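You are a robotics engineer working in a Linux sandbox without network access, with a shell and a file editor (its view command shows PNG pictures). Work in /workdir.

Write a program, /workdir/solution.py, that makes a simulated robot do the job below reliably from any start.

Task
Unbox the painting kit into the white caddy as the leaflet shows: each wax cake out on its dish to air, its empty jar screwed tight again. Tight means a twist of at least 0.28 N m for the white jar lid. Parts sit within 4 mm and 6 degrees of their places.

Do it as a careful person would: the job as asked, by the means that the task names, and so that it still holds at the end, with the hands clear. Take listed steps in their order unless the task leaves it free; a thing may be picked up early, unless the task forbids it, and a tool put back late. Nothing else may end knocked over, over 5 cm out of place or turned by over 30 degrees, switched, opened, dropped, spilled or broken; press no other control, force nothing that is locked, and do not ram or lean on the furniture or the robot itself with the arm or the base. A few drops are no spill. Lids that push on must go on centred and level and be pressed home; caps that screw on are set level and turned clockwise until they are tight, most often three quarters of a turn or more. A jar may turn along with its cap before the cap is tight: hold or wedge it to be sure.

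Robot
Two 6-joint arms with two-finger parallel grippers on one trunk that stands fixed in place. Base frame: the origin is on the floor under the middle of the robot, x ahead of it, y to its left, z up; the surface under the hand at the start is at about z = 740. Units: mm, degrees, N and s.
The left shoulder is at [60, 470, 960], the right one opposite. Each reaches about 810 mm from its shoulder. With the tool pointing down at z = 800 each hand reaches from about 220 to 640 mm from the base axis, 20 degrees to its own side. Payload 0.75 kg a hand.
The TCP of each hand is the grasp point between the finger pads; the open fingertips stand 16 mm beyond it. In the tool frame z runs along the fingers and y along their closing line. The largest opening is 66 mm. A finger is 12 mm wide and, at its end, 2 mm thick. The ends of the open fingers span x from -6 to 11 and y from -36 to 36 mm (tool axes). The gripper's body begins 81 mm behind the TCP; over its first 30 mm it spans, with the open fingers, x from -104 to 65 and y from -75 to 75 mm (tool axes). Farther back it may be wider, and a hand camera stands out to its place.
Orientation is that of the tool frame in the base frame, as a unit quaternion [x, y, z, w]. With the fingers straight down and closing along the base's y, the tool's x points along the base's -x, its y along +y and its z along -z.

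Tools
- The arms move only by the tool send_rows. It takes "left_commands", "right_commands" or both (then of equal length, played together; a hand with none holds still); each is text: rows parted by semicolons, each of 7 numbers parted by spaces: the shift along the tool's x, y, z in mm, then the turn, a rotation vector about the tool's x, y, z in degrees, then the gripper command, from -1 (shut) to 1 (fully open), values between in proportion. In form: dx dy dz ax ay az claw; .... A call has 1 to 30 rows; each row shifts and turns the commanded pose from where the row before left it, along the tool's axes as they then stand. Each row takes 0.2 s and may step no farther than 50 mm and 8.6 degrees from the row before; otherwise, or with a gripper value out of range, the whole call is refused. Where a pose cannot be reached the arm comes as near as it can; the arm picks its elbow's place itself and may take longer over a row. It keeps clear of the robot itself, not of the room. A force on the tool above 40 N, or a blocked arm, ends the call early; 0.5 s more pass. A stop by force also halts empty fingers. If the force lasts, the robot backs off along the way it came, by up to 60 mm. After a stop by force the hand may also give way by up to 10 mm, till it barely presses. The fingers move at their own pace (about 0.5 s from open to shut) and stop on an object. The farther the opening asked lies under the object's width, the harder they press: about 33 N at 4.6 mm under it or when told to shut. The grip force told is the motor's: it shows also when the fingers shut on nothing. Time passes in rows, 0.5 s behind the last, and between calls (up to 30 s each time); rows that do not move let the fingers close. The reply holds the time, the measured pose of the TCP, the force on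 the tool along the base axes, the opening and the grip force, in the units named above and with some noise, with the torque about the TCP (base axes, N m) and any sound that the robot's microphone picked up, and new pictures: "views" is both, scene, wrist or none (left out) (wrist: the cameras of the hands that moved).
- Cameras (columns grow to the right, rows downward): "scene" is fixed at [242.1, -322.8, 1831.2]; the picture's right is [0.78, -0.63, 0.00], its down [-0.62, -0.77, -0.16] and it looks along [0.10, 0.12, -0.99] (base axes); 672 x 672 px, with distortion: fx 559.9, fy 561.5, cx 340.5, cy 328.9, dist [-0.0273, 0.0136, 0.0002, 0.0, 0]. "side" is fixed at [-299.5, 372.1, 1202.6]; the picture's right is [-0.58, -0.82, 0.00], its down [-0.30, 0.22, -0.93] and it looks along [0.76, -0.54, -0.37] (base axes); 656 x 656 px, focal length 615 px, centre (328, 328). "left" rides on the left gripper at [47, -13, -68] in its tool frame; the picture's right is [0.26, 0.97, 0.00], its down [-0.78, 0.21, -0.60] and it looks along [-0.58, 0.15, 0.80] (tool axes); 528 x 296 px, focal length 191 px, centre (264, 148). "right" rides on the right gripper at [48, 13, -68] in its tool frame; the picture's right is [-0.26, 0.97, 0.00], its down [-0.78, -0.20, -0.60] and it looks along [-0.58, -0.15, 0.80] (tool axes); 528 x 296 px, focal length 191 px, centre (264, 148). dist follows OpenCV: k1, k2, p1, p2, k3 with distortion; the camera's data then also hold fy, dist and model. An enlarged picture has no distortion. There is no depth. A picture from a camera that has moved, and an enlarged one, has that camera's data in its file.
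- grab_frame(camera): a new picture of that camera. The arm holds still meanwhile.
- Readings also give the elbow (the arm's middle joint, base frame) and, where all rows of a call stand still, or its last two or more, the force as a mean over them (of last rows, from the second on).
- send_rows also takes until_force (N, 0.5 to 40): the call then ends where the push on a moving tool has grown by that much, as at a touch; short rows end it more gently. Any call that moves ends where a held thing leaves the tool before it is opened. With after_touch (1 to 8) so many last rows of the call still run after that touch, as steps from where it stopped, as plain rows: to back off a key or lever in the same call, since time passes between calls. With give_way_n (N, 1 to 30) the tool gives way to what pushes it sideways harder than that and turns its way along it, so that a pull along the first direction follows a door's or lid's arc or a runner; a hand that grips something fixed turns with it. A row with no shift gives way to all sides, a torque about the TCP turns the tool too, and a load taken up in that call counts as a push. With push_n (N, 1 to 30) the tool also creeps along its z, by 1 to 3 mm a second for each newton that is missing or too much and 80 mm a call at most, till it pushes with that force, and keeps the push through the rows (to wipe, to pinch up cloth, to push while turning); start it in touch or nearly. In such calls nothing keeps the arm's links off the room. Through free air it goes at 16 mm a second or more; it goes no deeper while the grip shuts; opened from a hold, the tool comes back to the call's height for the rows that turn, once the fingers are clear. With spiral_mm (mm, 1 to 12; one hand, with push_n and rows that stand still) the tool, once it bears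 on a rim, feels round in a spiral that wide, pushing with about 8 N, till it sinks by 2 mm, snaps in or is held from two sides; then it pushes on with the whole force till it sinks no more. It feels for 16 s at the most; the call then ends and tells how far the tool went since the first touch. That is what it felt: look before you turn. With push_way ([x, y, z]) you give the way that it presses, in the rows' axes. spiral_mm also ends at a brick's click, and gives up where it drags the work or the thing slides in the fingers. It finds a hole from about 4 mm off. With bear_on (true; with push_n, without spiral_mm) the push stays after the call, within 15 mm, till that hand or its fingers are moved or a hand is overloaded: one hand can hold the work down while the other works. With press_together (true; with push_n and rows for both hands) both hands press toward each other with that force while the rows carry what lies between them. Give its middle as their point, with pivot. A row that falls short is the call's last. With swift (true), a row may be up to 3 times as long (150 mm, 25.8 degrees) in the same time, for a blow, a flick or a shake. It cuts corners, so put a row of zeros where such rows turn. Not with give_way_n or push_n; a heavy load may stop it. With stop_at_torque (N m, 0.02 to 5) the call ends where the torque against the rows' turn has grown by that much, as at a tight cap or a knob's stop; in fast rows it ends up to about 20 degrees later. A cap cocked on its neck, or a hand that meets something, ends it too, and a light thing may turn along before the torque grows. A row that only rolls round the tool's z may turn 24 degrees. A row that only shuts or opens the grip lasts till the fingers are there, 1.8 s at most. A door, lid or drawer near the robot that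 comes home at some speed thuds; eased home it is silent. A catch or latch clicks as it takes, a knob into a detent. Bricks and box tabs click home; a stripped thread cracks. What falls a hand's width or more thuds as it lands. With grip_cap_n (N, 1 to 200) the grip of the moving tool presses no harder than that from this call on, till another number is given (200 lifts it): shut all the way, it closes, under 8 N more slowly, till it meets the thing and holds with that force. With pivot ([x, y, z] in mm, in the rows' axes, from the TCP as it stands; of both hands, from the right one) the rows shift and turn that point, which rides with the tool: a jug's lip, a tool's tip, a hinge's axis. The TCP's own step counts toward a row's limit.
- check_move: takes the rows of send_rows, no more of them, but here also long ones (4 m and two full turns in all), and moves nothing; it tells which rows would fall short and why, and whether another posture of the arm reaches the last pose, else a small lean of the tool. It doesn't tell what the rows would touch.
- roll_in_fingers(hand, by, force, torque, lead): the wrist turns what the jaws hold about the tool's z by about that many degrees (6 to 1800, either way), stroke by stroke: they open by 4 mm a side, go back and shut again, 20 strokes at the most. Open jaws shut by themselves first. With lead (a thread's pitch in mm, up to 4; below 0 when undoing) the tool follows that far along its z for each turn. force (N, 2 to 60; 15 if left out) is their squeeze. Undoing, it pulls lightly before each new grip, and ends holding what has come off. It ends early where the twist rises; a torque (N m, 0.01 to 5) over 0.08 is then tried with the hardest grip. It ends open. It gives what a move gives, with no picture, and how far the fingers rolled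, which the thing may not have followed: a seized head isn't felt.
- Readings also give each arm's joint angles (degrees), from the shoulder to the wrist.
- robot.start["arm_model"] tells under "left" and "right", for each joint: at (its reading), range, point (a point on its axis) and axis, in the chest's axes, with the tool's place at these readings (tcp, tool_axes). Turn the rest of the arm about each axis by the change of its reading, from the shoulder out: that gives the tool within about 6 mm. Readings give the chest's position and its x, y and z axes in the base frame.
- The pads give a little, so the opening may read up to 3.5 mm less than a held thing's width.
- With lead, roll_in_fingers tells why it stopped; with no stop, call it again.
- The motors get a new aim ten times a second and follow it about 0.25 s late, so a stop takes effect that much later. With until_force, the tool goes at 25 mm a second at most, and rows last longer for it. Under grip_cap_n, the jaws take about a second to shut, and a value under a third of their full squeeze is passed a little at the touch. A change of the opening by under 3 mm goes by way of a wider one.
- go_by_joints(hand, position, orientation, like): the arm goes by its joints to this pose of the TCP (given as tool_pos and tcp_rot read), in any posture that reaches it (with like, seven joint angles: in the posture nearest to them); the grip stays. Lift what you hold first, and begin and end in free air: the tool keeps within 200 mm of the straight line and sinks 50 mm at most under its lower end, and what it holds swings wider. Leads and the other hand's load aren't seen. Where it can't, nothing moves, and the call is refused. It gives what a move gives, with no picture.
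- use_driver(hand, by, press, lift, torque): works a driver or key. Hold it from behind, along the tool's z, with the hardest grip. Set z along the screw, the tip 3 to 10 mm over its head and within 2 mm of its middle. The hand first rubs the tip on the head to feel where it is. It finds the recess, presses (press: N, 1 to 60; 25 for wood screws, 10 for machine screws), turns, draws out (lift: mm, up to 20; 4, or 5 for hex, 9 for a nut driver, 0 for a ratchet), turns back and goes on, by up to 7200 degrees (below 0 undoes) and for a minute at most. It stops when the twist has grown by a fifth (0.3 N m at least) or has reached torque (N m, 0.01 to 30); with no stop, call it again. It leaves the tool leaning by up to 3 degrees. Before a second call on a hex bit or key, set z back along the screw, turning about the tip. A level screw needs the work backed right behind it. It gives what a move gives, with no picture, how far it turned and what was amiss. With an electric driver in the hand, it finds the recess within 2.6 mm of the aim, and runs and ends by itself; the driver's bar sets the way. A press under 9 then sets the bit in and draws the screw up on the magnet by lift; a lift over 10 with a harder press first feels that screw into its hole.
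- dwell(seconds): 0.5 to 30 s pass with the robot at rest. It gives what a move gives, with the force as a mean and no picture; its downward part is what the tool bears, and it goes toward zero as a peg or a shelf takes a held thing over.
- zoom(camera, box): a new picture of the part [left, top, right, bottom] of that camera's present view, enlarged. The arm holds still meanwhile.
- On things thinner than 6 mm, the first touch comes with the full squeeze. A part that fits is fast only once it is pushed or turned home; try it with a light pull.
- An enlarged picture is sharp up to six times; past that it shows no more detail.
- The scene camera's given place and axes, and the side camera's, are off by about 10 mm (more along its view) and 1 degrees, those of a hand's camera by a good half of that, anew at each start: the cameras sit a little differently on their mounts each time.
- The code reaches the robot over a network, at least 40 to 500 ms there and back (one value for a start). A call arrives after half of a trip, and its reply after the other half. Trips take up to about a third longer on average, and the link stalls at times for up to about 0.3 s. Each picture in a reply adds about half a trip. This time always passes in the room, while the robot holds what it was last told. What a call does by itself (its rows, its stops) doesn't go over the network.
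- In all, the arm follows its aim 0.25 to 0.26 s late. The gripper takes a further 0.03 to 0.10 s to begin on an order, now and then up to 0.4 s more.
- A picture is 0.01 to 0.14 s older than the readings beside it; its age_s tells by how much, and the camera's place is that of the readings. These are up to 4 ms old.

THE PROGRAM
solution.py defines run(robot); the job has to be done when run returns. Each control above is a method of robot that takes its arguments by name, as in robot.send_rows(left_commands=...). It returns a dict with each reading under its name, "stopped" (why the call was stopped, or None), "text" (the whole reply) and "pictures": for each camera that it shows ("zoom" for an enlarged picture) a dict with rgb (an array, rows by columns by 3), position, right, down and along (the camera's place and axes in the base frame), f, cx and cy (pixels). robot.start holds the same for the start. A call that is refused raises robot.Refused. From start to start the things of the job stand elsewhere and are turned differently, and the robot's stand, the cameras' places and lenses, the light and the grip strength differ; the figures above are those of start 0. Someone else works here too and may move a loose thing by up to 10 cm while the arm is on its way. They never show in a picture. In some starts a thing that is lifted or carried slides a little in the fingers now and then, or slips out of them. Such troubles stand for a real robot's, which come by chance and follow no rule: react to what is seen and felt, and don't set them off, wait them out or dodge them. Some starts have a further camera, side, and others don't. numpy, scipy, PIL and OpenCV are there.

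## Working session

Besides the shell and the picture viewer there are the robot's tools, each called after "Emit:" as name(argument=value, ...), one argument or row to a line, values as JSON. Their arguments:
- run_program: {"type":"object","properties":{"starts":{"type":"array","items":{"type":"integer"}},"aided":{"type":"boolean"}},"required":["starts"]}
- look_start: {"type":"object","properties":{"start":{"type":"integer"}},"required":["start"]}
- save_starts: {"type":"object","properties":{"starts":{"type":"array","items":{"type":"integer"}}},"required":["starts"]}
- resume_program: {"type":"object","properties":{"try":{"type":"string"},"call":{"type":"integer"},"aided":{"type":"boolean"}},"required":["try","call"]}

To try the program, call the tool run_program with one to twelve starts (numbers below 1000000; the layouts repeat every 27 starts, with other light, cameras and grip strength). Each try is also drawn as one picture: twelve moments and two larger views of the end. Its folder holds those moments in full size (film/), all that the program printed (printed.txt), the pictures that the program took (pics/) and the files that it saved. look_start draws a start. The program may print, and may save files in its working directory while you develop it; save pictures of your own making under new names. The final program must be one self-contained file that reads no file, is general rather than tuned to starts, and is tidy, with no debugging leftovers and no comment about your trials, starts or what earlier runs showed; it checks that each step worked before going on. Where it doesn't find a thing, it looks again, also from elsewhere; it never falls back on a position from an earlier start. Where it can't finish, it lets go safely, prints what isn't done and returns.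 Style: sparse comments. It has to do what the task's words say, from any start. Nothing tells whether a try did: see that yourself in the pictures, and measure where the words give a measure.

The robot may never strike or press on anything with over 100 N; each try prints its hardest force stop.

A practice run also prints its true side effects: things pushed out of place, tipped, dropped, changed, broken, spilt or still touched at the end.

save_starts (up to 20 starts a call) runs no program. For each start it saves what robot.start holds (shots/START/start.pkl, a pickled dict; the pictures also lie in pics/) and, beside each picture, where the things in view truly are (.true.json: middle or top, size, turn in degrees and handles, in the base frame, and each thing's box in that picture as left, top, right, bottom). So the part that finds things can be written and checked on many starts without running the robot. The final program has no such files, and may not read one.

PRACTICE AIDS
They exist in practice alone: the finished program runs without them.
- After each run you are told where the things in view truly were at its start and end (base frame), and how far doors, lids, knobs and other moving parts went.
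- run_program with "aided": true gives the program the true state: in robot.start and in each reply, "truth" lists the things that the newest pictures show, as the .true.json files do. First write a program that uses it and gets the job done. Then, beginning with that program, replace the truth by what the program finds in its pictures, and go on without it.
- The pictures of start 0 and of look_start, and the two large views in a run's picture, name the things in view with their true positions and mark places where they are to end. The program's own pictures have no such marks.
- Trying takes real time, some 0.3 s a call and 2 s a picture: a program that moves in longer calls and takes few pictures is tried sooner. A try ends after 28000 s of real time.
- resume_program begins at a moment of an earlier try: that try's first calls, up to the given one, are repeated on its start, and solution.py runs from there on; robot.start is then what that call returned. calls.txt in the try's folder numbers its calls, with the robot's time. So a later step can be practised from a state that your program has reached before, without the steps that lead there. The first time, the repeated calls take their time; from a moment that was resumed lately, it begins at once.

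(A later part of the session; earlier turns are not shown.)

```bash
cd /workdir; cat src/g_things.py src/i_plan.py
```

```text
# ---------------------------------------------------------------- the parts of the kit
# A part's frame starts in its middle, with z up as the part is to stand in the caddy.

BACKGROUND = vec(195, 188, 172)
BEADS = {"pink": vec(125, 45, 70), "blue": vec(30, 45, 100)}
SMOKE, STEEL = vec(135, 130, 118), vec(110, 110, 105)
PLASTIC_HUE = {"pink": 25.0, "blue": 123.0}
TWEEZERS_SHAPE = ((-60, 2.1, 1.2), (-38, 4.1, 2.5), (-25, 5, 2.5), (10, 5, 2.2), (57, 4.5, 1.0))


def flanks(radii, low, high, eye, inner, outer, count):
    """The two outlines of a cone or cylinder that stands along z."""
    half = np.degrees(np.arccos(min(radii[0] / max(norm(eye[:2]), 1e-6), 1)))
    normals = [flat(heading(eye) + s * half) for s in (1, -1)]
    e = join([segment(n * radii[0] + Z * low, n * radii[1] + Z * high, n, inner, outer, count) for n in normals])
    return e if half > 20 else e[:0]


def rounded(e, eye, radius):
    """Moves points from a square edge to where it shows once it is rounded."""
    graze = unit(np.cross(e.t, eye - e.p))
    graze *= np.sign((graze * e.n).sum(1, keepdims=True))
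    e.p = e.p + radius * (np.where(e.tag[:, None] == CREASE, e.n, graze) - np.sqrt(2) * e.n)
    return e


def rim(radius, z, way, eye, inner, outer, count, bevel=0.4, crease=False):
    """What shows of the edge round a cylinder's top (way 1) or bottom (way -1)."""
    e = circle(Z * z, radius, inner, outer, count)
    flank, face = (unit(eye - e.p) * e.n).sum(1) > 0.1, (eye[2] - z) * way > 0
    e.n = unit(e.n + way * Z)
    e.step[flank & face], e.tag[flank & face] = 0, CREASE
    return rounded(e[(flank != face) | (flank & face & crease)], eye, bevel)


def rough(e):
    e.tag[:] = ROUGH
    return e


def filling(radius, heights):
    return np.array([flat(a) * radius + Z * z for z in heights for a in (0, 90, 180, 270)])


class Grip:
    """The tool's pose on a part: leaning by tilt, its fingertips so far beyond a point that lies between them."""

    def __init__(self, point, tilt, beyond, width, cost=0.0, turn=0.0):
        R = about_z(turn) @ about_y(tilt) @ DOWN
        self.pose, self.width, self.cost, self.tilt = Pose(point - R @ (PAD_X, 0, TIP - beyond), R), width, cost, abs(tilt)


def either_way(*tilts):
    return sorted({s * t for t in tilts for s in (1, -1)}, key=abs)


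def down_to(drop, tilt):
    """How far leaning fingertips reach when their lower corner is to be so far under a point."""
    return (drop - 5 * abs(np.sin(np.radians(tilt)))) / np.cos(np.radians(tilt))


class Thing:
    period, yaw, squeeze, fall = 0.0, 0.0, 20, 0.3
    leans, props, lying = (0.0,), (), ()
    hue, tolerance, least = 0.0, 15.0, 0.17

    def __init__(self, colour=None):
        self.colour, self.name = colour, " ".join(filter(None, (colour, self.noun)))
        self.pose, self.cov, self.level, self.placed, self.failures = None, None, True, False, 0

    def tint(self, red, blue, light, shade):
        """How much each pixel looks like this part, if shadows may darken it by shade."""
        off = np.abs(wrap(np.degrees(np.arctan2(blue + 0.03, red)) - self.hue))
        return np.clip(2 - off / self.tolerance, 0, 1) * np.clip(np.hypot(red, blue + 0.03) / self.least * 2 - 1, 0, 1)

    def body(self, pose=None):
        return self.solids.moved(pose or self.pose)

    def goals(self, site):
        return [site.poses["caddy"] * Pose(mouth + Z * (self.half - self.sink), about_z(self.yaw)) for mouth in self.mouths]

    def stances(self):
        """Orientations in which it can rest, each with whether that is on a level surface."""
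        for lean in self.leans + self.props:
            span = self.period if lean % 180 == 0 else 360.0
            sweep = np.radians(span) * self.solids.half.max() * (abs(np.sin(np.radians(lean))) if lean % 180 else 1)
            for turn in np.linspace(0, span, int(max(sweep, 2 * span / 360 * self.half * np.pi * (lean == 90)) / 4.2) + 1, endpoint=False):
                yield about_z(turn) @ about_y(lean), lean in self.leans

    def depth(self, R):
        """How far its lowest point lies under its middle."""
        s, down = self.solids, -R[2]
        reach = np.abs(down @ s.axes) * s.half
        reach[s.is_round, :2] = (np.hypot(*reach[s.is_round, :2].T) / 2)[:, None]
        return float((s.centre @ down + reach.sum(1)).max())


class Cake(Thing):
    noun, half, sink, play, squeeze, fall = "wax cake", 5.0, 4.0, 1.2, 5, 2.4
    grips = [Grip(Z * 2.5, t, down_to(4.8, t), 29, (t / 22) ** 2) for t in (0, 12, -12, 24, -24, 34)]
    solids, core = cylinder(14.5, -5, 5), np.vstack([filling(12, (2,)), filling(9, (0,)) @ about_z(45)])

    def __init__(self, colour):
        super().__init__(colour)
        self.hue, self.mouths = {"pink": 5.0, "blue": 141.0}[colour], [DISH[colour]]

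    def outline(self, eye):
        c = WAX[self.colour]
        up = np.sign(eye[2])
        return join([flanks((14.5, 14.5), -4, 4, eye, c, HUE, 2), rim(14.5, 5 * up, up, eye, c, HUE, 36, 1.0, True),
                     rough(rim(14.4, -5 * up, -up, eye, 0.6 * c, BACKGROUND, 28, 1.0))])


class Jar(Thing):
    noun, half, sink, play, mouths = "jar", 15.5, 8.0, 0.4, WELLS
    grips = [Grip(Z * 9.5, t, 7, 43, (t / 30) ** 2) for t in either_way(0, 12, 24, 32, 40, 46, 52, 58)]
    grips += [Grip(Z * 9.5, t, 7, 43, 6) for t in either_way(70, 82, 94, 106, 118)]
    grips += [Grip(Z * -7, t, 6, 38, 8) for t in either_way(132, 144)]
    leans, props, lying = (0.0, 82.5, 180.0), (20.0,), (82.5,)
    tight = False
    solids, core = cylinder(21.5, 3.5, 15.5) + cylinder(19, -15.5, 3.5), np.vstack([filling(14, (13,)), filling(6, (11,))])

    def tint(self, red, blue, light, shade):
        return np.clip(2 - np.hypot(red - 0.01, blue + 0.05) / 0.11, 0, 1) * np.clip((light + shade - 4.2) / 0.3, 0, 1)

    def outline(self, eye):
        lid = join([flanks((21.3, 21.3), 4, 15, eye, WHITE, None, 3), rim(21.5, 15.5, 1, eye, WHITE, None, 44, crease=True),
                    rim(21.3, 3.5, -1, eye, WHITE, None, 36, crease=True)])
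        glass = flanks((19, 19), -15, 3, eye, SMOKE, BACKGROUND, 5) + rim(19.3, -15.5, -1, eye, SMOKE, BACKGROUND, 32)
        return lid + rough(glass)[~cylinder(25, 3.5, 15.5).hides(glass.p, eye, 0)]


class Tray(Thing):
    noun, half, sink, play, mouths, period, yaw = "lilac tray", 8.0, 5.0, 0.5, BEDS, 180.0, 90.0
    grips = [Grip(vec(x, 0, 4), t, down_to(5.5, t), 48, (t / 30) ** 2 + (x / 14) ** 2) for t in (0, 15, -15, 30, -30) for x in (0, 20, -20)]
    grips += [Grip(vec(0, y, 4), t, down_to(5.5, t), 2.4, 8 + (t / 30) ** 2) for t in (0, 25, -25) for y in (22.8, -22.8)]
    hue, tolerance, least = 58.0, 14.0, 0.15
    solids, core = open_box(44, 24, 2.4, -8, -4, 8), np.mgrid[-36:37:18, -15:16:15, 0:1].reshape(3, -1).T

    def tint(self, red, blue, light, shade):
        return super().tint(red, blue, light, shade) * np.clip((light + shade - 4.3) / 0.3, 0, 1)

    def outline(self, eye):
        parts = []
        for out, along, reach, half in sides((44, 24)):
            def line(inset, z, n, inner, outer, tag=0, gap=4.0):
                middle, ends = out * (reach - inset) + Z * z, along * (half - 2)
                return segment(middle - ends, middle + ends, unit(n), inner, outer, int(2 * half / gap), tag)

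            if unit(eye - out * reach) @ out > 0.15:
                parts += [rounded(line(0, 8, out + Z, LILAC, 0.75 * LILAC, CREASE), eye, 0.6),
                          rounded(line(0, -8, out - Z, 0.6 * LILAC, BACKGROUND, ROUGH), eye, 2.0)]
            else:
                parts += [rounded(line(0, 8, out + Z, LILAC, HUE), eye, 0.6), line(1.8, 7.8, out + Z, 0.65 * LILAC, LILAC, gap=8.0)]
        return join(parts)


class Tube(Thing):
    noun, half, sink, play = "tube", 27.0, 25.0, 0.45
    grips = [Grip(Z * 20, t, 7, 25, (t / 35) ** 2) for t in either_way(0, 12, 24, 32, 40, 46, 52, 60)]
    grips += [Grip(Z * 0, t, 6, 24, 6) for t in either_way(70, 82, 94, 106, 118, 130)]
    grips += [Grip(Z * -16, t, 7, 24, 8) for t in either_way(132, 144)]
    leans, props, lying = (0.0, 90.0, 180.0), (72.0, 102.0), (90.0,)
    solids, core = cylinder(12.5, -27, 27), np.vstack([filling(9, (24, 21)), filling(5, (22,)), filling(4, (-8,))])

    def __init__(self, colour):
        super().__init__(colour)
        self.hue, self.mouths = PLASTIC_HUE[colour], [TUBE_HOLE[colour]]

    def outline(self, eye):
        c, b = PLASTIC[self.colour], BEADS[self.colour]
        cap = join([flanks((12.4, 12.4), 16, 27, eye, c, HUE, 4), rim(12.5, 27, 1, eye, c, HUE, 32, 0.8, True),
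                    rim(12.3, 16.4, -1, eye, c, None, 20)[:None if eye[2] > 16 else 0]])
        beads = flanks((11, 11), -25, 12, eye, b, BACKGROUND, 9) + rim(11, -25.5, -1, eye, b, BACKGROUND, 16)
        return cap + rough(beads)[~cylinder(14.5, 16, 27).hides(beads.p, eye, 0)]


class Pen(Thing):
    noun, half, sink, play = "pen", 60.0, 44.0, 0.5
    grips = [Grip(Z * 12, t, 7, 10, (t < 0) * 4) for t in either_way(45, 52, 60, 68)]
    grips += [Grip(Z * 6, t, down_to(4, 90 - abs(t)), 10, 8) for t in either_way(60, 68, 80, 92, 104, 116)]
    leans = (90.0,)
    solids = cylinder(6.4, -46, -7.5) + cylinder(5.5, -7.5, 60) + cylinder(3, -53, -46) + cylinder(1.2, -60, -53)
    core = filling(1.5, (-48, 0, 14, 28, 42, 54))

    def __init__(self, colour):
        super().__init__(colour)
        self.hue, self.mouths = PLASTIC_HUE[colour], [PEN_HOLE[colour]]

    def outline(self, eye):
        c = PLASTIC[self.colour]
        e = join([flanks((4.8, 4.8), -6, 58, eye, c, HUE, 16), flanks((1.8, 5), -53, -46, eye, c, HUE, 3),
                  flanks((6.1, 6.1), -42, -10, eye, WHITE, None, 7), rim(4.7, 59.6, 1, eye, c, HUE, 14, 1.0)])
        for z, way in ((-7.2, -1), (-44.3, 1)):
            joint = circle(Z * z, 5.1, c, WHITE, 14)
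            joint = joint[(unit(eye - joint.p) * joint.n).sum(1) > 0.45]
            joint.n[:] = way * Z
            e = e + joint
        return e


class Tweezers(Thing):
    noun, half, sink, play, mouths, period = "tweezers", 60.0, 44.0, 0.5, [SLOT], 180.0
    grips = [Grip(Z * 8, t, 7, 10, (t < 0) * 4) for t in either_way(45, 52, 60, 68)]
    grips += [Grip(Z * -5, t, down_to(2, 90 - abs(t)), 10, 8) for t in either_way(60, 68, 80, 92, 104, 116)]
    leans = (90.0,)
    solids = box((-2.5, 2.5), (-5, 5), (-38, 60)) + box((-2, 2), (-3.2, 3.2), (-60, -38))
    core = filling(1.0, (-32, -15, 0, 15, 30, 45, 55))

    def tint(self, red, blue, light, shade):
        return np.clip(2 - np.hypot(red - 0.01, blue + 0.05) / 0.08, 0, 1) * np.clip((5.15 - light) / 0.15, 0, 1)

    def outline(self, eye):
        face, parts = np.sign(eye[0]), []
        for s in (1, -1):
            for (z0, y0, x0), (z1, y1, x1), count in zip(TWEEZERS_SHAPE, TWEEZERS_SHAPE[1:], (6, 3, 8, 10)):
                side = -face if s * eye[1] > 5 else face
                parts.append(segment((side * x0, s * y0, z0), (side * x1, s * y1, z1), s * Y, STEEL, None, count))
        end = -face if eye[2] > 60 else face
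        return join(parts + [segment((face * 2.5, -4, -38), (face * 2.5, 4, -38), -Z, STEEL, WHITE, 8),
                             segment((end, -3, 60), (end, 3, 60), Z, STEEL, None, 4)])


# ---------------------------------------------------------------- choosing an arm, a grip and a way

STAND = box((-300, 165), (-600, 600), (0, 835))
CAMERA_SIGHT = vec(-0.58, 0, 0.81)


@functools.lru_cache(maxsize=None)
def hand_shape(side, width):
    """Points on the hand, and the room that each is to be given."""
    points = []
    for s in (1, -1):
        for back in (0, 2.5, 5, 8, 11, 15, 19, 24, 29, 35, 42, 50, 58, 66):
            near_in, near_out, far_in, far_out = finger_section(s, width, back)
            points += [np.linspace(near_in, far_in, 4), np.linspace(near_out, far_out, 5)]
    body = box((-33, 25), (-75, 75), (-110, -81)) + box((42, 68), (-13 * side - 12, -13 * side + 12), (-96, -68))
    body += box((-35, 35), (-40, 40), (-200, -110)) + box((-23, 23), (-21, 21), (-16, 16)).moved(Pose((-83.5, 0, -130), about_y(-25)))
    points = np.vstack(points + [body.skin(14)])
    return points, np.clip(0.1 * (4 - points[:, 2]), 0, 7)


def aligned(thing, pose, grip, tool):
    """The tool's pose for this grip on a part at this pose, spun to lie nearest to the given tool."""
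    spin = heading(pose.R.T @ tool.R[:, 1]) - heading(grip.R[:, 1])
    if thing.period:
        spin = thing.period * round(spin / thing.period)
    return pose * Pose(R=about_z(spin)) * grip


def way_in(tool):
    """Upward, in the plane of the fingers."""
    return unit(Z - tool.R[:, 1] * tool.R[2, 1])


class Stop:
    """A tool pose at which a part is taken or left, with the opening of the fingers there."""

    def __init__(self, tool, q, opening, cost):
        self.tool, self.q, self.opening, self.cost = tool, q, opening, cost


class Transfer:
    def __init__(self, thing, arm, grip, pick, goal, drop, final):
        self.thing, self.arm, self.grip, self.pick, self.goal, self.drop, self.final = thing, arm, grip, pick, goal, drop, final
        self.cost = grip.cost + pick.cost + drop.cost


class Planner:
    def __init__(self, rig, things):
        self.rig, self.things, self.foreign = rig, things, None

    def obstacles(self, *without):
        bodies = [t.body() for t in self.things if t.pose is not None and t not in without]
        return sum(bodies, self.rig.site.solids() + STAND.moved(self.rig.from_base))

    def intrusion(self, points):
        """How deep points reach into the room over unknown things that stand round the board."""
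        cells = (points[:, :2] + FIELD) / FOREIGN_CELL
        depth = ndimage.map_coordinates(self.foreign, cells.T, order=1, mode="nearest") + 12
        return float(np.minimum(depth, TABLE + 150 - points[:, 2]).max(initial=0))

    def posture_cost(self, q, tool):
        if q is None or (q < Q_LOW + 7).any() or (q > Q_HIGH - 7).any() or q[2] < 38 or abs(q[4]) < 14 or abs(q[3]) > 120:
            return NEVER
        sight = angle(tool.R @ CAMERA_SIGHT, -Z)
        strain = vec(70 - q[2], 32 - abs(q[4]), abs(q[5]) - 145, abs(q[3]) - 20, sight - 25) / (16, 9, 12, 50, 22)
        return float((np.maximum(strain, 0) ** 2).sum()) + (q[4] < 0)

    def room_cost(self, arm, thing, pose, tool, width, obstacles):
        """The best opening of the fingers at this pose, and the cost of how narrow things are there."""
        obstacles, best = obstacles.near(tool((0, 0, -70)), 190), (NEVER, OPEN)
        for spare, extra in ((12, 0), (8, 0.6), (5, 2.5)):
            points, room = hand_shape(arm.side, min(width + spare, OPEN))
            points = tool(points)
            rising = [points + way_in(tool) * h for h in (0, 3, 12, 28)]
            gaps = [(obstacles.distance(p) - room).min() for p in rising]
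            gap = min(gaps)
            if gap > 0.3 and min((thing.body(pose).distance(p) - 0.3 * room).min() for p in rising[::2]) > 0.5:
                cost = extra + 0.5 * max(5 - min(gaps[1:]), 0) ** 2 + 0.5 * self.intrusion(points)
                best = min(best, (cost, min(width + spare, OPEN)))
            if gap > 2.5 or gap < -4:
                break
        hidden = obstacles.hides([pose.p + Z * thing.depth(pose.R)], tool((47, 0, -68)) + 30 * Z)[0]
        return best[0] + 6 * hidden, best[1]

    def stop(self, arm, thing, pose, grip, obstacles, limit=NEVER):
        """The best way for an arm to have this grip on a part at this pose, or None."""
        if not thing.period:
            pose = Pose(pose.p, about_z(heading(pose.R[:, 2])) @ about_y(angle(pose.R[:, 2], Z)))
        tools = [pose * Pose(R=about_z(spin)) * grip.pose for spin in np.arange(0, 360, thing.period or 10)]
        tools = [t for t in tools if t.R[2, 2] < -0.3 and abs(t.R[2, 1]) < 0.42]
        joints = [arm.joints_for(t, exact=False) for t in tools]
        costs = [self.posture_cost(q, t) + 12 * t.R[2, 1] ** 2 for q, t in zip(joints, tools)]
        best = None
        for k in np.argsort(costs):
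            if costs[k] >= limit:
                break
            over = tools[k].shifted(way_in(tools[k]) * max(hover_height(thing, pose, tools[k]), thing.sink + 24))
            if self.posture_cost(arm.joints_for(over, joints[k], False), over) < NEVER:
                cost, opening = self.room_cost(arm, thing, pose, tools[k], grip.width, obstacles)
                if costs[k] + cost < limit:
                    limit, best = costs[k] + cost, Stop(tools[k], joints[k], opening, costs[k] + cost)
        return best

    def picks(self, thing, pose, obstacles):
        found = [(arm, grip, self.stop(arm, thing, pose, grip, obstacles, 60)) for arm in self.rig.arms.values() for grip in thing.grips]
        return [f for f in found if f[2]]

    def best(self, thing, picks, goals, obstacles, final, drops):
        """The cheapest transfer by one of these picks to one of these poses; drops keeps what has been worked out."""
        best = None
        for arm, grip, pick in sorted(picks, key=lambda p: p[1].cost + p[2].cost):
            for goal in goals:
                if best is None or grip.cost + pick.cost < best.cost:
                    if (arm, grip, goal) not in drops:
                        drops[arm, grip, goal] = self.stop(arm, thing, goal.shifted(Z * thing.fall * final), grip, obstacles, 60)
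                    drop = drops[arm, grip, goal]
                    if drop and (best is None or grip.cost + pick.cost + drop.cost < best.cost):
                        best = Transfer(thing, arm, grip, pick, goal, drop, final)
        return best

    def free_spots(self, thing, obstacles, lean, in_cartons):
        """Poses at which a part can be set down with room round it; a lying part turns its top end to a shoulder."""
        site, poses = self.rig.site, []
        spots = [site.poses["caddy"]((-137, y, BOARD)) for y in range(-120, 121, 30)]
        if in_cartons:
            spots += [site.poses[side + " carton"]((x, y, FLOOR)) for side in SIDE for x in (-85, -30, 25, 80) for y in (-55, 0, 55)]
        for p in spots:
            turns = [heading(self.rig.from_base(shoulder(s)) - p) for s in (1, -1)] if lean else {0.0, thing.yaw}
            poses += [Pose(p + Z * thing.depth(R), R) for R in (about_z(turn) @ about_y(lean) for turn in turns)]
        skin = thing.solids.skin(8)
        tall = obstacles[obstacles.centre[:, 2] + obstacles.half.min(1) > FLOOR + 1]
        return [p for p in poses if tall.distance(p(skin)).min() > 14]

    def lift_way(self, thing, obstacles):
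        """The direction in which a part comes up most freely, and how deep it would still cut into something."""
        skin, near = thing.pose(thing.solids.skin(5)), obstacles.near(thing.pose.p, thing.half + 70)
        start = min(near.distance(skin).min(), 0)
        ways = [Z] + [unit(Z + slope * flat(a)) for slope in (0.4, 0.9) for a in range(0, 360, 45)]
        cuts = [max(start - min(near.distance(skin + h * way).min() for h in (3, 6, 10, 16, 24)), 0) for way in ways]
        k = int(np.argmin([max(c, 0.4) + 2 * (1 - w[2]) for c, w in zip(cuts, ways)]))
        return ways[k], cuts[k]

    def free_goals(self, thing):
        others = [t for t in self.things if t is not thing and t.pose is not None]
        skin = thing.solids.skin(6)
        return [g for g in thing.goals(self.rig.site)
                if all(t.body().distance(g(skin) + h * Z).min() > 0 for t in others for h in (0, 12, 30))]

    def toward_goal(self, thing, obstacles):
        """The next transfer that takes a part to its place: straight there, or to where another grip can take over."""
        goals, drops = self.free_goals(thing), {}
        if not goals or self.lift_way(thing, obstacles)[1] > 1.5:
            return None
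        picks = self.picks(thing, thing.pose, obstacles)
        best = self.best(thing, picks, goals, obstacles, True, drops)
        cost = best.cost if best else NEVER
        enough = 11
        for lean, in_cartons in [(lean, far) for lean in thing.leans[:1] + thing.lying for far in (False, True)]:
            for spot in self.free_spots(thing, obstacles, lean, in_cartons) if picks and cost > enough else ():
                first = self.best(thing, picks, [spot], obstacles, False, drops)
                if first and first.cost + 7 < cost and norm(spot.minus(thing.pose)) > 25:
                    second = self.best(thing, self.picks(thing, spot, obstacles), goals, obstacles, True, drops)
                    if second and first.cost + second.cost + 6 < cost:
                        best, cost = first, first.cost + second.cost + 6
            enough = 30
        if best:
            best.total = cost
        return best

    def aside(self, thing, clear_of):
        """A transfer that takes a part out of the way of a point."""
        obstacles = self.obstacles(thing)
        if self.lift_way(thing, obstacles)[1] > 2.5:
            return None
        picks = self.picks(thing, thing.pose, obstacles)
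        spots = [s for s in self.free_spots(thing, obstacles, thing.leans[0], True) if norm(s.p - clear_of) > 90]
        return self.best(thing, picks, spots, obstacles, False, {})

    def next_transfer(self, thing):
        best = self.toward_goal(thing, self.obstacles(thing))
        if best and best.total < 30:
            return best
        points = [thing.pose.p] + [g.p for g in thing.goals(self.rig.site)]
        loose = [(t.body().distance(points).min(), k) for k, t in enumerate(self.things) if t is not thing and t.pose and not t.placed]
        for gap, k in sorted(loose):
            if gap < thing.solids.half[:, :2].max() + 22:
                move = self.aside(self.things[k], thing.pose.p)
                if move and (best is None or move.cost + 12 < best.total):
                    return move
        return best

    def route(self, arm, goal):
        """Joint angles from where the arm is to the goal, raised in between as far as it takes to keep clear."""
        points = hand_shape(arm.side, round(max(arm.width, arm.opening)))[0][::5]
        if arm.load:
            points = np.vstack([points, arm.hold(arm.load.solids.skin(12))])
        obstacles, best = self.obstacles(arm.load), (NEVER, None)
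        for lift in (0, 4, 8, 14, 22, 32):
            count = int(np.abs((goal - arm.q) / (4.5, 4.5, 5, 7, 7, 7)).max() * 1.15 + lift / 2) + 3
            share, edge = np.linspace(0, 1, count + 1), min(lift / 2.5 / count, 0.4) + 1e-9
            path = arm.q + np.outer(smooth((share - 0.6 * edge) / (1 - 1.2 * edge)), goal - arm.q)
            path[:, 1] -= lift * smooth(np.minimum(share, 1 - share) / edge)
            tools = [arm.true_pose(q) for q in path]
            clouds = np.array([t(points) for t in tools])
            gaps = vec(*[min(obstacles.near(t.p, 260).distance(c).min(), 30 - self.intrusion(c)) for t, c in zip(tools, clouds)])
            wanted = np.minimum(*[gaps[k] + 0.3 * np.linalg.norm(clouds - clouds[k], axis=2).max(1) for k in (0, -1)]).clip(None, 28)
            lack = (wanted - gaps).max() if path[:, 1].min() > Q_LOW[1] + 2 else NEVER
            if lack < best[0] - 1:
                best = lack, path[1:]
            if lack < 4:
                break
        return list(best[1])


def smooth(share):
    t = np.clip(share, 0, 1)
    return 0.3 * t + 0.7 * (3 - 2 * t) * t * t


def hover_height(thing, pose, tool):
    """How far over a grip the fingertips are well clear of the part."""
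    return float(max(pose.p[2] + thing.depth(-pose.R) - tool((PAD_X, 0, TIP))[2], 6) + 24)
```

```bash
cd /workdir; cat src/j_survey.py src/h_detect.py exp/dbg.py exp/full.py exp/e12.py
```

```text
# ---------------------------------------------------------------- keeping track of where everything is

FOREIGN_CELL = 4.0


def misplacement(thing, pose, goal):
    """How far a part is from a goal: sideways, in height, and in angle."""
    turn = abs(wrap(heading(goal.R.T @ pose.R[:, 0]), thing.period)) if thing.period else 0.0
    at = Z * (thing.sink - thing.half)
    return vec(norm((pose(at) - goal(at))[:2]), abs(pose.p[2] - goal.p[2]), max(angle(pose.R[:, 2], Z), turn))


class Inventory:
    def __init__(self, rig):
        self.rig, self.overhead = rig, Overhead(rig)
        self.things = [Cake("pink"), Cake("blue"), Jar(), Jar(), Tray(), Tray(), Tube("pink"), Tube("blue"),
                       Pen("pink"), Pen("blue"), Tweezers()]
        self.planner = Planner(rig, self.things)

    def note(self, thing, sighting):
        thing.pose, thing.cov, thing.level = sighting.pose, sighting.cov, sighting.level

    def is_home(self, thing):
        at_goal = any((misplacement(thing, thing.pose, goal) < (3, 2.5, 4)).all() for goal in thing.goals(self.rig.site))
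        return at_goal and (not isinstance(thing, Jar) or thing.tight)

    def shows_caddy(self, view):
        edges = self.rig.site.edges(view, ["caddy"], 4)
        weight, seen = match_edges(view, edges, 1.5)[2:] if len(edges) else (np.zeros(0), np.zeros(0))
        return (weight > 0.3).sum() > max(0.5 * seen.sum(), 12)

    def look(self, arm):
        """A view of the hand's camera, placed by the fixtures."""
        bodies = [t.body(arm.pose * arm.hold if t is arm.load else None) for t in self.things if t.pose is not None]
        self.rig.site.clutter = sum(bodies, Solids())
        return arm.look()

    def finder(self, view, point, *without):
        finder = Finder(view, self.rig.site, point)
        for thing in self.things:
            if thing.pose is not None and thing not in without and norm(thing.pose.p - point) < norm(view.pose.p - point) + 100:
                finder.add(thing)
        return finder

    def recheck(self, thing, view, doubt=1.5):
        """Fits a part where it is believed to be."""
        slack = (doubt, 0.5, 0.5, 1.5 * doubt) if thing.level else (1.5 * doubt, 2.5, 5, 4)
        cov = spread_of(thing, thing.pose.R, *slack)
        return Sighting(thing, view, self.planner.obstacles(thing), thing.pose, cov, 2 * doubt, thing.level)

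    def seek(self, thing, view, reach):
        """The best fit of a part within reach of where it is believed to be."""
        best = self.recheck(thing, view)
        if best.quality > 0.75 and thing.level:
            return best
        finder, axis = self.finder(view, thing.pose.p, thing), thing.pose.R[:, 2]
        best.quality -= 0.1 * (not thing.level)
        lean = min(thing.leans, key=lambda a: abs(a - angle(axis, Z)))
        R = swing(axis, about_z(heading(axis)) @ about_y(lean) @ Z) @ thing.pose.R
        found = [best, finder.sight(thing, Pose(finder.resting(thing, thing.pose.p, R)[0], R), True, 6)]
        if not thing.level:
            found.append(finder.sight(thing, thing.pose, False, 6))
        if max(s.quality for s in found) < 0.65:
            found += finder.find(thing, ZONE[np.linalg.norm((ZONE - thing.pose.p)[:, :2], axis=1) < reach], 6)
        return max(found, key=lambda s: s.quality + 0.03 * (s is best))

    def review_neighbours(self, thing, view):
        for other in self.things:
            if other is not thing and other.pose is not None and not other.placed and norm(other.pose.p - thing.pose.p) < 90:
                sighting = self.seek(other, view, 15)
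                if sighting.quality > 0.6 and sighting.shown > 0.6:
                    self.note(other, sighting)

    def track_fixtures(self, view):
        site = self.rig.site
        for name in ("caddy", "left carton", "right carton"):
            pose = site.poses[name]
            e = site.edges(view, [name]).moved(pose.inv())

            def fit_from(start, reaches):
                return fit_edges(lambda x: [(view, e.moved(pose * planar(*x)), None, True)], start, vec(30, 30, 8), reaches)

            fit = max((fit_from(np.zeros(3), r) for r in ((3, 2, 2), (14, 8, 4, 2, 2))), key=lambda f: f.count)
            if fit.share < 0.6:
                starts = np.mgrid[-96:97:16, -96:97:16, 0:1].reshape(3, -1).T
                fit = fit_from(max((fit_from(s, (16, 6)) for s in starts), key=lambda f: f.count).x, (16, 12, 8, 4, 2, 2))
            if fit.share > 0.5 and norm(fit.x * (1, 1, 3)) > 0.8:
                site.poses[name] = pose * planar(*fit.x)
                for thing in self.things:
                    if thing.placed and name == "caddy":
                        thing.pose = site.poses[name] * pose.inv() * thing.pose

    def survey(self):
        """Finds every part in the view from above; both arms are to be parked."""
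        view = self.overhead.mosaic()
        if self.planner.foreign is None:
            self.overhead.refine(view)
        self.track_fixtures(view)
        for thing in self.things:
            if thing.pose is not None:
                sighting = self.recheck(thing, view)
                if sighting.quality < 0.5 and sighting.shown > 0.3 or norm(sighting.pose.p - thing.pose.p) > 3:
                    thing.pose, thing.placed = None, False
        lost_jars = [t for t in self.things if isinstance(t, Jar) and t.pose is None]
        for jar in lost_jars:
            jar.tight = all(j.tight for j in lost_jars)
        for thing in self.things:
            for goal in self.planner.free_goals(thing) if thing.pose is None else ():
                sighting = Sighting(thing, view, self.planner.obstacles(), goal, spread_of(thing, goal.R, 1, 1, 1, 1), 2, True)
                if sighting.quality > 0.6:
                    self.note(thing, sighting)
        finder = self.finder(view, DECK * Z)
        for kind in (Tray, Pen, Tube, Cake, Tweezers, Jar):
            found = {}
            for thing in self.things:
                if isinstance(thing, kind) and thing.pose is None:
                    if thing.name not in found:
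                        found[thing.name] = finder.search(thing)
                    if found[thing.name] and found[thing.name][0].quality > 0.55:
                        self.note(thing, found[thing.name].pop(0))
                        finder.add(thing)
        self.planner.foreign = self.foreign_map(view, finder.around)

    def foreign_map(self, view, known):
        """For each spot round the board, how deep it lies within things that are neither the table nor the kit."""
        grid = np.mgrid[-FIELD[0]:FIELD[0]:FOREIGN_CELL, -FIELD[1]:FIELD[1]:FOREIGN_CELL, TABLE:TABLE + 1].transpose(1, 2, 3, 0)[:, :, 0]
        uv = view.project(grid)
        light = np.log(cv2.GaussianBlur(view.img.mean(2), (0, 0), 1.2) + 10)
        sharp = cv2.blur((np.hypot(*np.gradient(light)) > 0.022).astype(np.float32), (9, 9))
        odd = (view.sample(uv, sharp) > 0.2) & (grid[..., 0] > -200) & (view.sample(uv, cv2.blur(view.hidden, (25, 25))) == 0)
        odd[odd] = ~known[known.half[:, 2] < 65].hides(grid[odd] + 3 * Z, view.pose.p, -9)
        labels = ndimage.label(ndimage.binary_dilation(odd, iterations=2))[0]
        odd &= np.bincount(labels.ravel())[labels] > 150
        return FOREIGN_CELL * (ndimage.distance_transform_edt(ndimage.distance_transform_edt(~odd) < 16) - 16)


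# ---------------------------------------------------------------- finding the parts in a picture

ZONE = np.mgrid[-225:226:2.5, -480:481:2.5, BOARD:BOARD + 1].reshape(3, -1).T


def without_spin(thing, R, cov):
    if not thing.period:
        keep = np.eye(3) - np.outer(R[:, 2], R[:, 2])
        cov[3:, 3:] = keep @ cov[3:, 3:] @ keep + 1e-3 * np.eye(3)
    return cov


def spread_of(thing, R, shift, height, lean, turn):
    """Covariance of a nudge of a part's pose."""
    return without_spin(thing, R, np.diag(vec(shift, shift, height, lean, lean, turn) ** 2))


class Sighting:
    """A part's pose as fitted to a view, from a start and a prior; quality is near 1 for a perfect match."""

    def __init__(self, thing, view, around, start, cov, reach, level=False, prior=None):
        prior = prior or start
        scale = view.scale(start.p)
        first = float(np.clip(reach * scale, 3, 16))
        pose, around = start, around.near(start.p, thing.half + 110)
        for reaches in ((first, 0.7 * first + 0.6, 0.4 * first + 1), (0.25 * first + 1.5, 2)):
            e = thing.outline(pose.inv()(view.pose.p))
            sight = ~around.hides(pose(e.p), view.pose.p, 1.2)
            fit = fit_edges(lambda x: [(view, e.moved(prior.nudged(x)), None, sight)], pose.minus(prior), cov, reaches, np.zeros(6))
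            pose = prior.nudged(fit.x)
        core = pose(thing.core)
        uv = view.project(core)
        shown = view.open_at(uv) & ~around.hides(core, view.pose.p, 1.2)
        self.tint = view.sample(uv, view.tint(thing))[shown].mean() if shown.any() else 0.0
        self.shown = fit.seen.mean()
        weight = np.where(fit.tags == ROUGH, 0.35, 1.0)
        self.share = weight @ fit.found / (weight @ (0.1 + 0.9 * fit.seen) + 1.5)
        self.quality = self.share * min(0.2 + 1.3 * self.tint, 1.0)
        self.pose, self.cov, self.level, self.fit = pose, fit.cov, level, fit


class Finder:
    """Looks for parts in one view, round a point of interest."""

    def __init__(self, view, site, point):
        self.view, self.around, self.floors = view, site.solids(), site.solids()
        self.rack, known_edges = RACK_TOP.moved(site.poses["right carton"]), site.edges(view)
        blur = max(1.2 * view.scale(point), 1.0)
        level = np.log(cv2.GaussianBlur(view.img, (0, 0), blur) + 10)
        self.slopes = [cv2.Sobel(level, -1, dx, 1 - dx) * np.float32(blur * 0.31) for dx in (1, 0)]
        self.mask = (view.hidden > 0.5).astype(np.uint8)
        for a, b in zip(*(view.project(known_edges.p + s * known_edges.t).round().astype(int).tolist() for s in (-3.5, 3.5))):
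            cv2.line(self.mask, a, b, 1, int(2 * blur) + 1)
        self.sharp = np.sqrt(sum((s ** 2).sum(2) for s in self.slopes)) > 0.14

    def add(self, thing):
        """Takes a part as found, so that its outline is not mistaken for another."""
        body = thing.body()
        self.around = self.around + body
        if isinstance(thing, Tray):
            self.floors, body = self.floors + body[:int(thing.level)], body[1:]
        for k in range(len(body.half)):
            hull = cv2.convexHull(self.view.project(body[k:k + 1].skin(8)).round().clip(-5000, 5000).astype(np.int32))
            cv2.fillConvexPoly(self.mask, hull, 1)
            cv2.polylines(self.mask, [hull], True, 1, 5)

    def resting(self, thing, xy, R):
        points = np.c_[np.atleast_2d(xy)[:, :2], np.zeros(len(np.atleast_2d(xy)))]
        points[:, 2] = (self.floors + self.rack[:int(thing.half > 50)]).top(points, 4) + thing.depth(R)
        return points

    def candidates(self, thing, places, count):
        """The resting poses at these places whose outlines match best."""
        view, tint, found = self.view, self.view.tint(thing), []
        size = int(40 * view.scale(places.mean(0))) + 1
        busy = cv2.blur((self.sharp & (self.mask == 0)).astype(np.float32), (size, size))
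        near = cv2.dilate(tint * (1 - self.mask), np.ones((size // 2 + 1,) * 2))
        uv = view.project(self.resting(thing, places, next(thing.stances())[0]))
        places = places[view.inside(uv) & (view.sample(uv, near) > 0.7) & (view.sample(uv, busy) > 0.05)]
        cells = places[:, :2] // (0.1 * (view.pose.p[2] - BOARD) + 15)
        for cell in np.unique(cells, axis=0):
            floor = self.resting(thing, places[(cells == cell).all(1)], np.eye(3)) - Z * thing.half
            for R, level in thing.stances():
                points = floor + Z * thing.depth(R)
                colour = view.sample(view.project(points[:, None] + thing.core @ R.T), tint).mean(1)
                points, colour = points[colour > 0.45], colour[colour > 0.45]
                if len(points):
                    score = self.outline_match(thing, points, R) * np.minimum(colour + 0.2, 1)
                    found += [(score[k], Pose(points[k], R), level) for k in np.argsort(-score)[:2] if score[k] > 0.2]
        best = []
        for _, pose, level in sorted(found, key=lambda f: -f[0]):
            rivals = [b for b, _ in best if norm(b.p - pose.p) < 25]
            if len(rivals) < 3 and all(angle(b.R[:, 2], pose.R[:, 2]) > 15 or norm(b.p - pose.p) > 8 for b in rivals):
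                best.append((pose, level))
                if len(best) == count:
                    break
        return best

    def outline_match(self, thing, points, R):
        view, middle = self.view, Pose(points.mean(0), R)
        e = thing.outline(middle.inv()(view.pose.p))[::2]
        _, t, n = image_normals(view, e.moved(middle))
        uv = view.project(points[:, None] + e.p @ R.T)
        gx, gy = (view.sample(uv, s) for s in self.slopes)
        step, sideways = (gx * d[:, :1] + gy * d[:, 1:] for d in (n, t))
        size = np.linalg.norm(e.step, axis=1)
        strength = np.where(size > 0, (step * unit(e.step)).sum(2), np.linalg.norm(step, axis=2)) - 0.7 * np.linalg.norm(sideways, axis=2)
        match = np.clip(strength / np.maximum(0.45 * size, 0.2), 0, 1)
        return np.where(view.sample(uv, self.mask) > 0, 0.25, match).mean(1)

    def sight(self, thing, pose, level, reach=4.0):
        """The best fit near a resting pose: level if that will do, else leaning."""
        view, around = self.view, self.around
        first = Sighting(thing, view, around, pose, spread_of(thing, pose.R, 6, 0.3, 0.3, 10), reach, level)
        if level and not 0.2 < first.quality < 0.8:
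            return first
        starts = [first.pose] + [first.pose.nudged(np.r_[0, 0, 4, 17 * flat(a)]) for a in range(0, 360, 60) if level and thing.leans[0] == 0]
        loose = max((Sighting(thing, view, around, s, spread_of(thing, s.R, 8, 5, 12, 12), reach) for s in starts), key=lambda s: s.quality)
        loose.quality -= 0.1
        return self.seat(thing, loose) if not level or loose.quality > first.quality + 0.05 else first

    def seat(self, thing, sighting):
        """Slides a leaning part along the line of sight till it rests on something."""
        ray, skin = unit(sighting.pose.p - self.view.pose.p), sighting.pose(thing.solids.skin(6))
        around, slides = self.around.near(sighting.pose.p, thing.half + 60), np.arange(-12, 12.1, 0.5)
        doubt = np.sqrt(ray @ sighting.cov[:3, :3] @ ray)
        gaps = vec(*[around.distance(skin + s * ray).min() for s in slides])
        sighting.pose = sighting.pose.shifted(ray * slides[((slides / doubt) ** 2 + np.minimum((gaps / 1.5) ** 2, 9)).argmin()])
        return sighting

    def find(self, thing, places, count=4):
        """Sightings of a part at distinct places, the best first."""
        best, found, skin = [], [self.sight(thing, *c) for c in self.candidates(thing, places, count)], thing.solids.skin(4)
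        for s in found:
            s.quality -= min(0.8 * (self.around.distance(s.pose(skin)) < -1.1).mean(), 0.25)
        for s in sorted(found, key=lambda s: -s.quality):
            if all(norm(s.pose.p - b.pose.p) > 25 for b in best):
                best.append(s)
        return best

    def search(self, thing):
        """As find, over the whole table; long parts are first looked for on their rack."""
        found = self.find(thing, ZONE[self.rack.top(ZONE) > 0], 6) if thing.half > 50 else []
        return found if found and found[0].quality > 0.6 else self.find(thing, ZONE, 10)

import pickle, time, traceback
np.set_printoptions(suppress=True,linewidth=200,precision=2)
LOG=[]; KEEP={}; OUT=open('out.txt','w'); T0=time.time(); G={}
def say(*a): print(*a,file=OUT,flush=True)
_call=Rig.call
def call(self,control,**k):
    r=_call(self,control,**k)
    LOG.append(dict(c=control,k=k,r=dict(r),aim={n:a.aim.copy() for n,a in self.arms.items()},q={n:a.q.copy() for n,a in self.arms.items()},pose={n:(a.pose.p,a.pose.R) for n,a in self.arms.items()}))
    if control=='zoom' and k['camera']=='scene': LOG[-1]['r'].pop('pictures')
    if 'time' in r: self.time=r['time']
    if r.get('truth'): self.truth=r['truth']
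    if control in ('send_rows','go_by_joints','roll_in_fingers') and extra(r): say('   !',len(LOG),control,extra(r))
    return r
Rig.call=call; Rig.time=0; Rig.truth=None
KNOWN=('time','left_','right_','chest','left joints','right joints','taken')
def extra(r): return [t for t in r['text'].split('\n') if t.strip() and not t.startswith(KNOWN)]
def st(a,tag):
    say(tag,'t',a.rig.time,'p',a.pose.p,'lead',a.aim-a.q,'F',a.force,a.torque,'w',a.width)
def save():
    pickle.dump(LOG,open('log.pkl','wb')); pickle.dump(KEEP,open('keep.pkl','wb')); say('real',time.time()-T0)
def hook(cls,name):
    def deco(f):
        old=getattr(cls,name)
        setattr(cls,name,lambda self,*a,**k: f(old,self,*a,**k))
    return deco
def true_of(rig,thing,pose):
    if not rig.truth or 'C' not in G: return None
    key={'jar':'wax jar','lilac tray':'tray','wax cake':'cake'}.get(thing.noun,thing.noun)
    c=[t for t in rig.truth if key in t['name'] and 'lid' not in t['name'] and (not thing.colour or thing.colour in t['name'])]
    if not c: return None
    t=min(c,key=lambda t:norm(np.array(t['centre'])-G['C']-pose.p))
    return np.array(t['centre'])-G['C']+pose.R[:,2]*1.5*(thing.noun=='jar'),t['tilt'],t['yaw']
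def vs(rig,thing,pose):
    t=true_of(rig,thing,pose); s=f"{pose.p} tilt {angle(pose.R[:,2],Z):.1f}"
    return s if t is None else s+f" err {pose.p-t[0]} true tilt {t[1]} yaw {t[2]}"
def pp(p): return p and (p.p,p.R)
@hook(Arm,'look')
def _(old,self,*a,**k):
    b=self.pose; v=old(self,*a,**k); LOG[-1].update(cam=pp(v.pose),tool=pp(v.tool),width=self.width,fixed=v.fixed,gain=self.gain,arm=self.name)
    if 'job' in G: LOG[-1].update(things=[(pp(t.pose),t.level) for t in G['job'].stock.things],site={n:pp(p) for n,p in self.rig.site.poses.items()},hold=pp(self.hold),load=self.load and G['job'].stock.things.index(self.load))
    say('  look',len(LOG),self.name,'' if v.fixed else 'NOT FIXED',self.pose.minus(b),'F',self.force); return v
@hook(Arm,'settle')
def _(old,self,target,*a,**k):
    n=len(LOG); m=target.minus(self.pose); e=old(self,target,*a,**k); say('  settle',m[:3],'->',target.minus(self.pose),round(e,1),'in',len(LOG)-n,'F',self.force); return e
@hook(Arm,'grip')
def _(old,self,*a,**k):
    r=old(self,*a,**k); say('  grip',len(LOG),a,self.width,r[self.name+'_grip_force'],'F',self.force); return r
@hook(Inventory,'survey')
def _(old,self):
    m=self.overhead.mosaic
    def mosaic(*a,**k):
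        v=m(*a,**k); G['v']=v; return v
    self.overhead.mosaic=mosaic; old(self); del self.overhead.mosaic; v=G['v']
    n=len([k for k in KEEP if k.startswith('survey')])
    KEEP[f'survey{n}']=dict(img=cv2.imencode('.jpg',np.clip(v.img,0,255).astype(np.uint8),[1,97])[1],hidden=np.packbits(v.hidden>0),f=v.f,c=v.c,pose=pp(v.pose),things=[(pp(t.pose),t.level) for t in self.things],foreign=self.planner.foreign,truth=self.rig.truth,call=len(LOG))
    if 'C' not in G:
        c=self.overhead.base_frame().inv().p; G['C']=np.round((c-[20,-5,0])/50)*50*[1,1,0]+[20,-5,0]
    say('SURVEY',len(LOG),'t',self.rig.time,'C',G['C'],[(n,p.p) for n,p in self.rig.site.poses.items() if p is not FIXTURES[n][0]])
    for t in self.things: say('    ',t.name,t.pose and vs(self.rig,t,t.pose),'placed'*t.placed)
@hook(Inventory,'seek')
def _(old,self,thing,view,reach):
    s=old(self,thing,view,reach); LOG[-1].setdefault('sights',[]).append((self.things.index(thing),pp(s.pose)))
    say('  seek',thing.name,f'q {s.quality:.2f} shown {s.shown:.2f} tint {s.tint:.2f}',vs(self.rig,thing,s.pose),'' if s.level else 'LEANS'); return s
@hook(Handler,'check_hold')
def _(old,self,arm,*a):
    h=arm.hold; v=old(self,arm,*a); s=v.sighting; LOG[-1].setdefault('sights',[]).append((self.stock.things.index(arm.load),pp(s.pose)))
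    say('  hold',f'q {s.quality:.2f} shown {s.shown:.2f}','d',arm.hold.minus(h),'w',arm.width,vs(self.rig,arm.load,arm.pose*arm.hold)); return v
def ttilt(T): return f"{angle(T.R[:,2],-Z)*np.sign(T.R[2,0]):.0f}"
@hook(Handler,'transfer')
def _(old,self,m):
    say('TRANSFER',len(LOG),'t',self.rig.time,'real',int(time.time()-T0),m.thing.name,m.arm.name,ttilt(m.pick.tool),ttilt(m.drop.tool),m.thing.pose.p,'->',m.goal.p,'final'*m.final,f'{m.pick.cost:.0f}+{m.drop.cost:.0f}','q',m.pick.q.round(),m.drop.q.round())
    old(self,m); say('  =>','placed' if m.thing.placed else 'down',misplacement(m.thing,m.thing.pose,m.goal))
@hook(Arm,'ease_in')
def _(old,self,target,point,*a):
    n=len(LOG); r=old(self,target,point,*a)
    say('  ease',r,a,' '.join('(%.1f %.1f %.1f F%.0f)'%(*(Pose(*e['pose'][self.name])(point)-target(point)),e['r'].get(self.name+'_ft_force',[0,0,0])[2]) for e in LOG[n-1:]))
    return r
@hook(Handler,'report')
def _(old,self,t): say('TROUBLE',len(LOG),type(t).__name__,t)
@hook(Job,'__init__')
def _(old,self,robot): old(self,robot); G['job']=self
def guarded(f):
    def run(robot):
        try: f(robot)
        except BaseException: say('CRASH',traceback.format_exc()[-600:]); print('CRASH')
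        finally: save()
    return run
@hook(Screwing,'strain')
def _(old,self):
    n=len(LOG); r=old(self); k=self.turner.name; h=self.holder.name; z=self.turner.told.R[:,2]
    say('  strain',r,'w',self.turner.width,[(round(e['q'][k][5].item(),1),round(-(np.array(e['r'][k+'_ft_torque'])@z).item(),2),round((np.array(e['r'][h+'_ft_torque'])@z).item(),2)) for e in LOG[n-1:] if k+'_ft_torque' in e['r'] and h+'_ft_torque' in e['r']]); return r
@hook(Screwing,'roll')
def _(old,self,*a,**k):
    r=old(self,*a,**k); say('  roll',len(LOG),np.round(a,1),k,r,'q5',self.turner.q[5].round(1),'tw',round(self.twist(),2),'w',self.turner.width,'rel',((self.holder.pose*self.holder.hold).inv()*self.turner.pose)(AXIS_POINT),'F',self.turner.force); return r
@hook(Screwing,'gap')
def _(old,self):
    r=old(self); say('  gap',len(LOG),round(r,1),self.turner.force,self.holder.force); return r
@hook(Screwing,'cake_inside')
def _(old,self):
    r=old(self); uv=self.view.project((self.holder.pose*self.holder.hold)(np.mgrid[-9:10:3,-9:10:3,-8:-7].reshape(3,-1).T))
    say('  inside',r and r.name,[round(float(self.view.sample(uv,self.view.tint(t)).mean()),2) for t in self.stock.things[:2]],self.view.sample(uv).mean(0),'q',self.holder.q.round(),self.turner.q.round()); return r
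_run=run
@guarded
def run(robot):
    _run(robot)
    job=G['job']; say('END',job.rig.time,len(LOG),[t.name for t in job.stock.things if not t.placed])
@guarded
def run(robot):
    job=Job(robot); job.begin()
    cake=job.stock.things[1]
    if cake.pose is None:
        jar=min(job.stock.things[2:4],key=lambda j:norm(j.pose.p-vec(-100,234,768)))
        job.attempt(job.set_aside,jar); job.put_away(cake)
    else:
        for th in job.stock.things[2:4]: job.put_away(th)
    job.survey()
```

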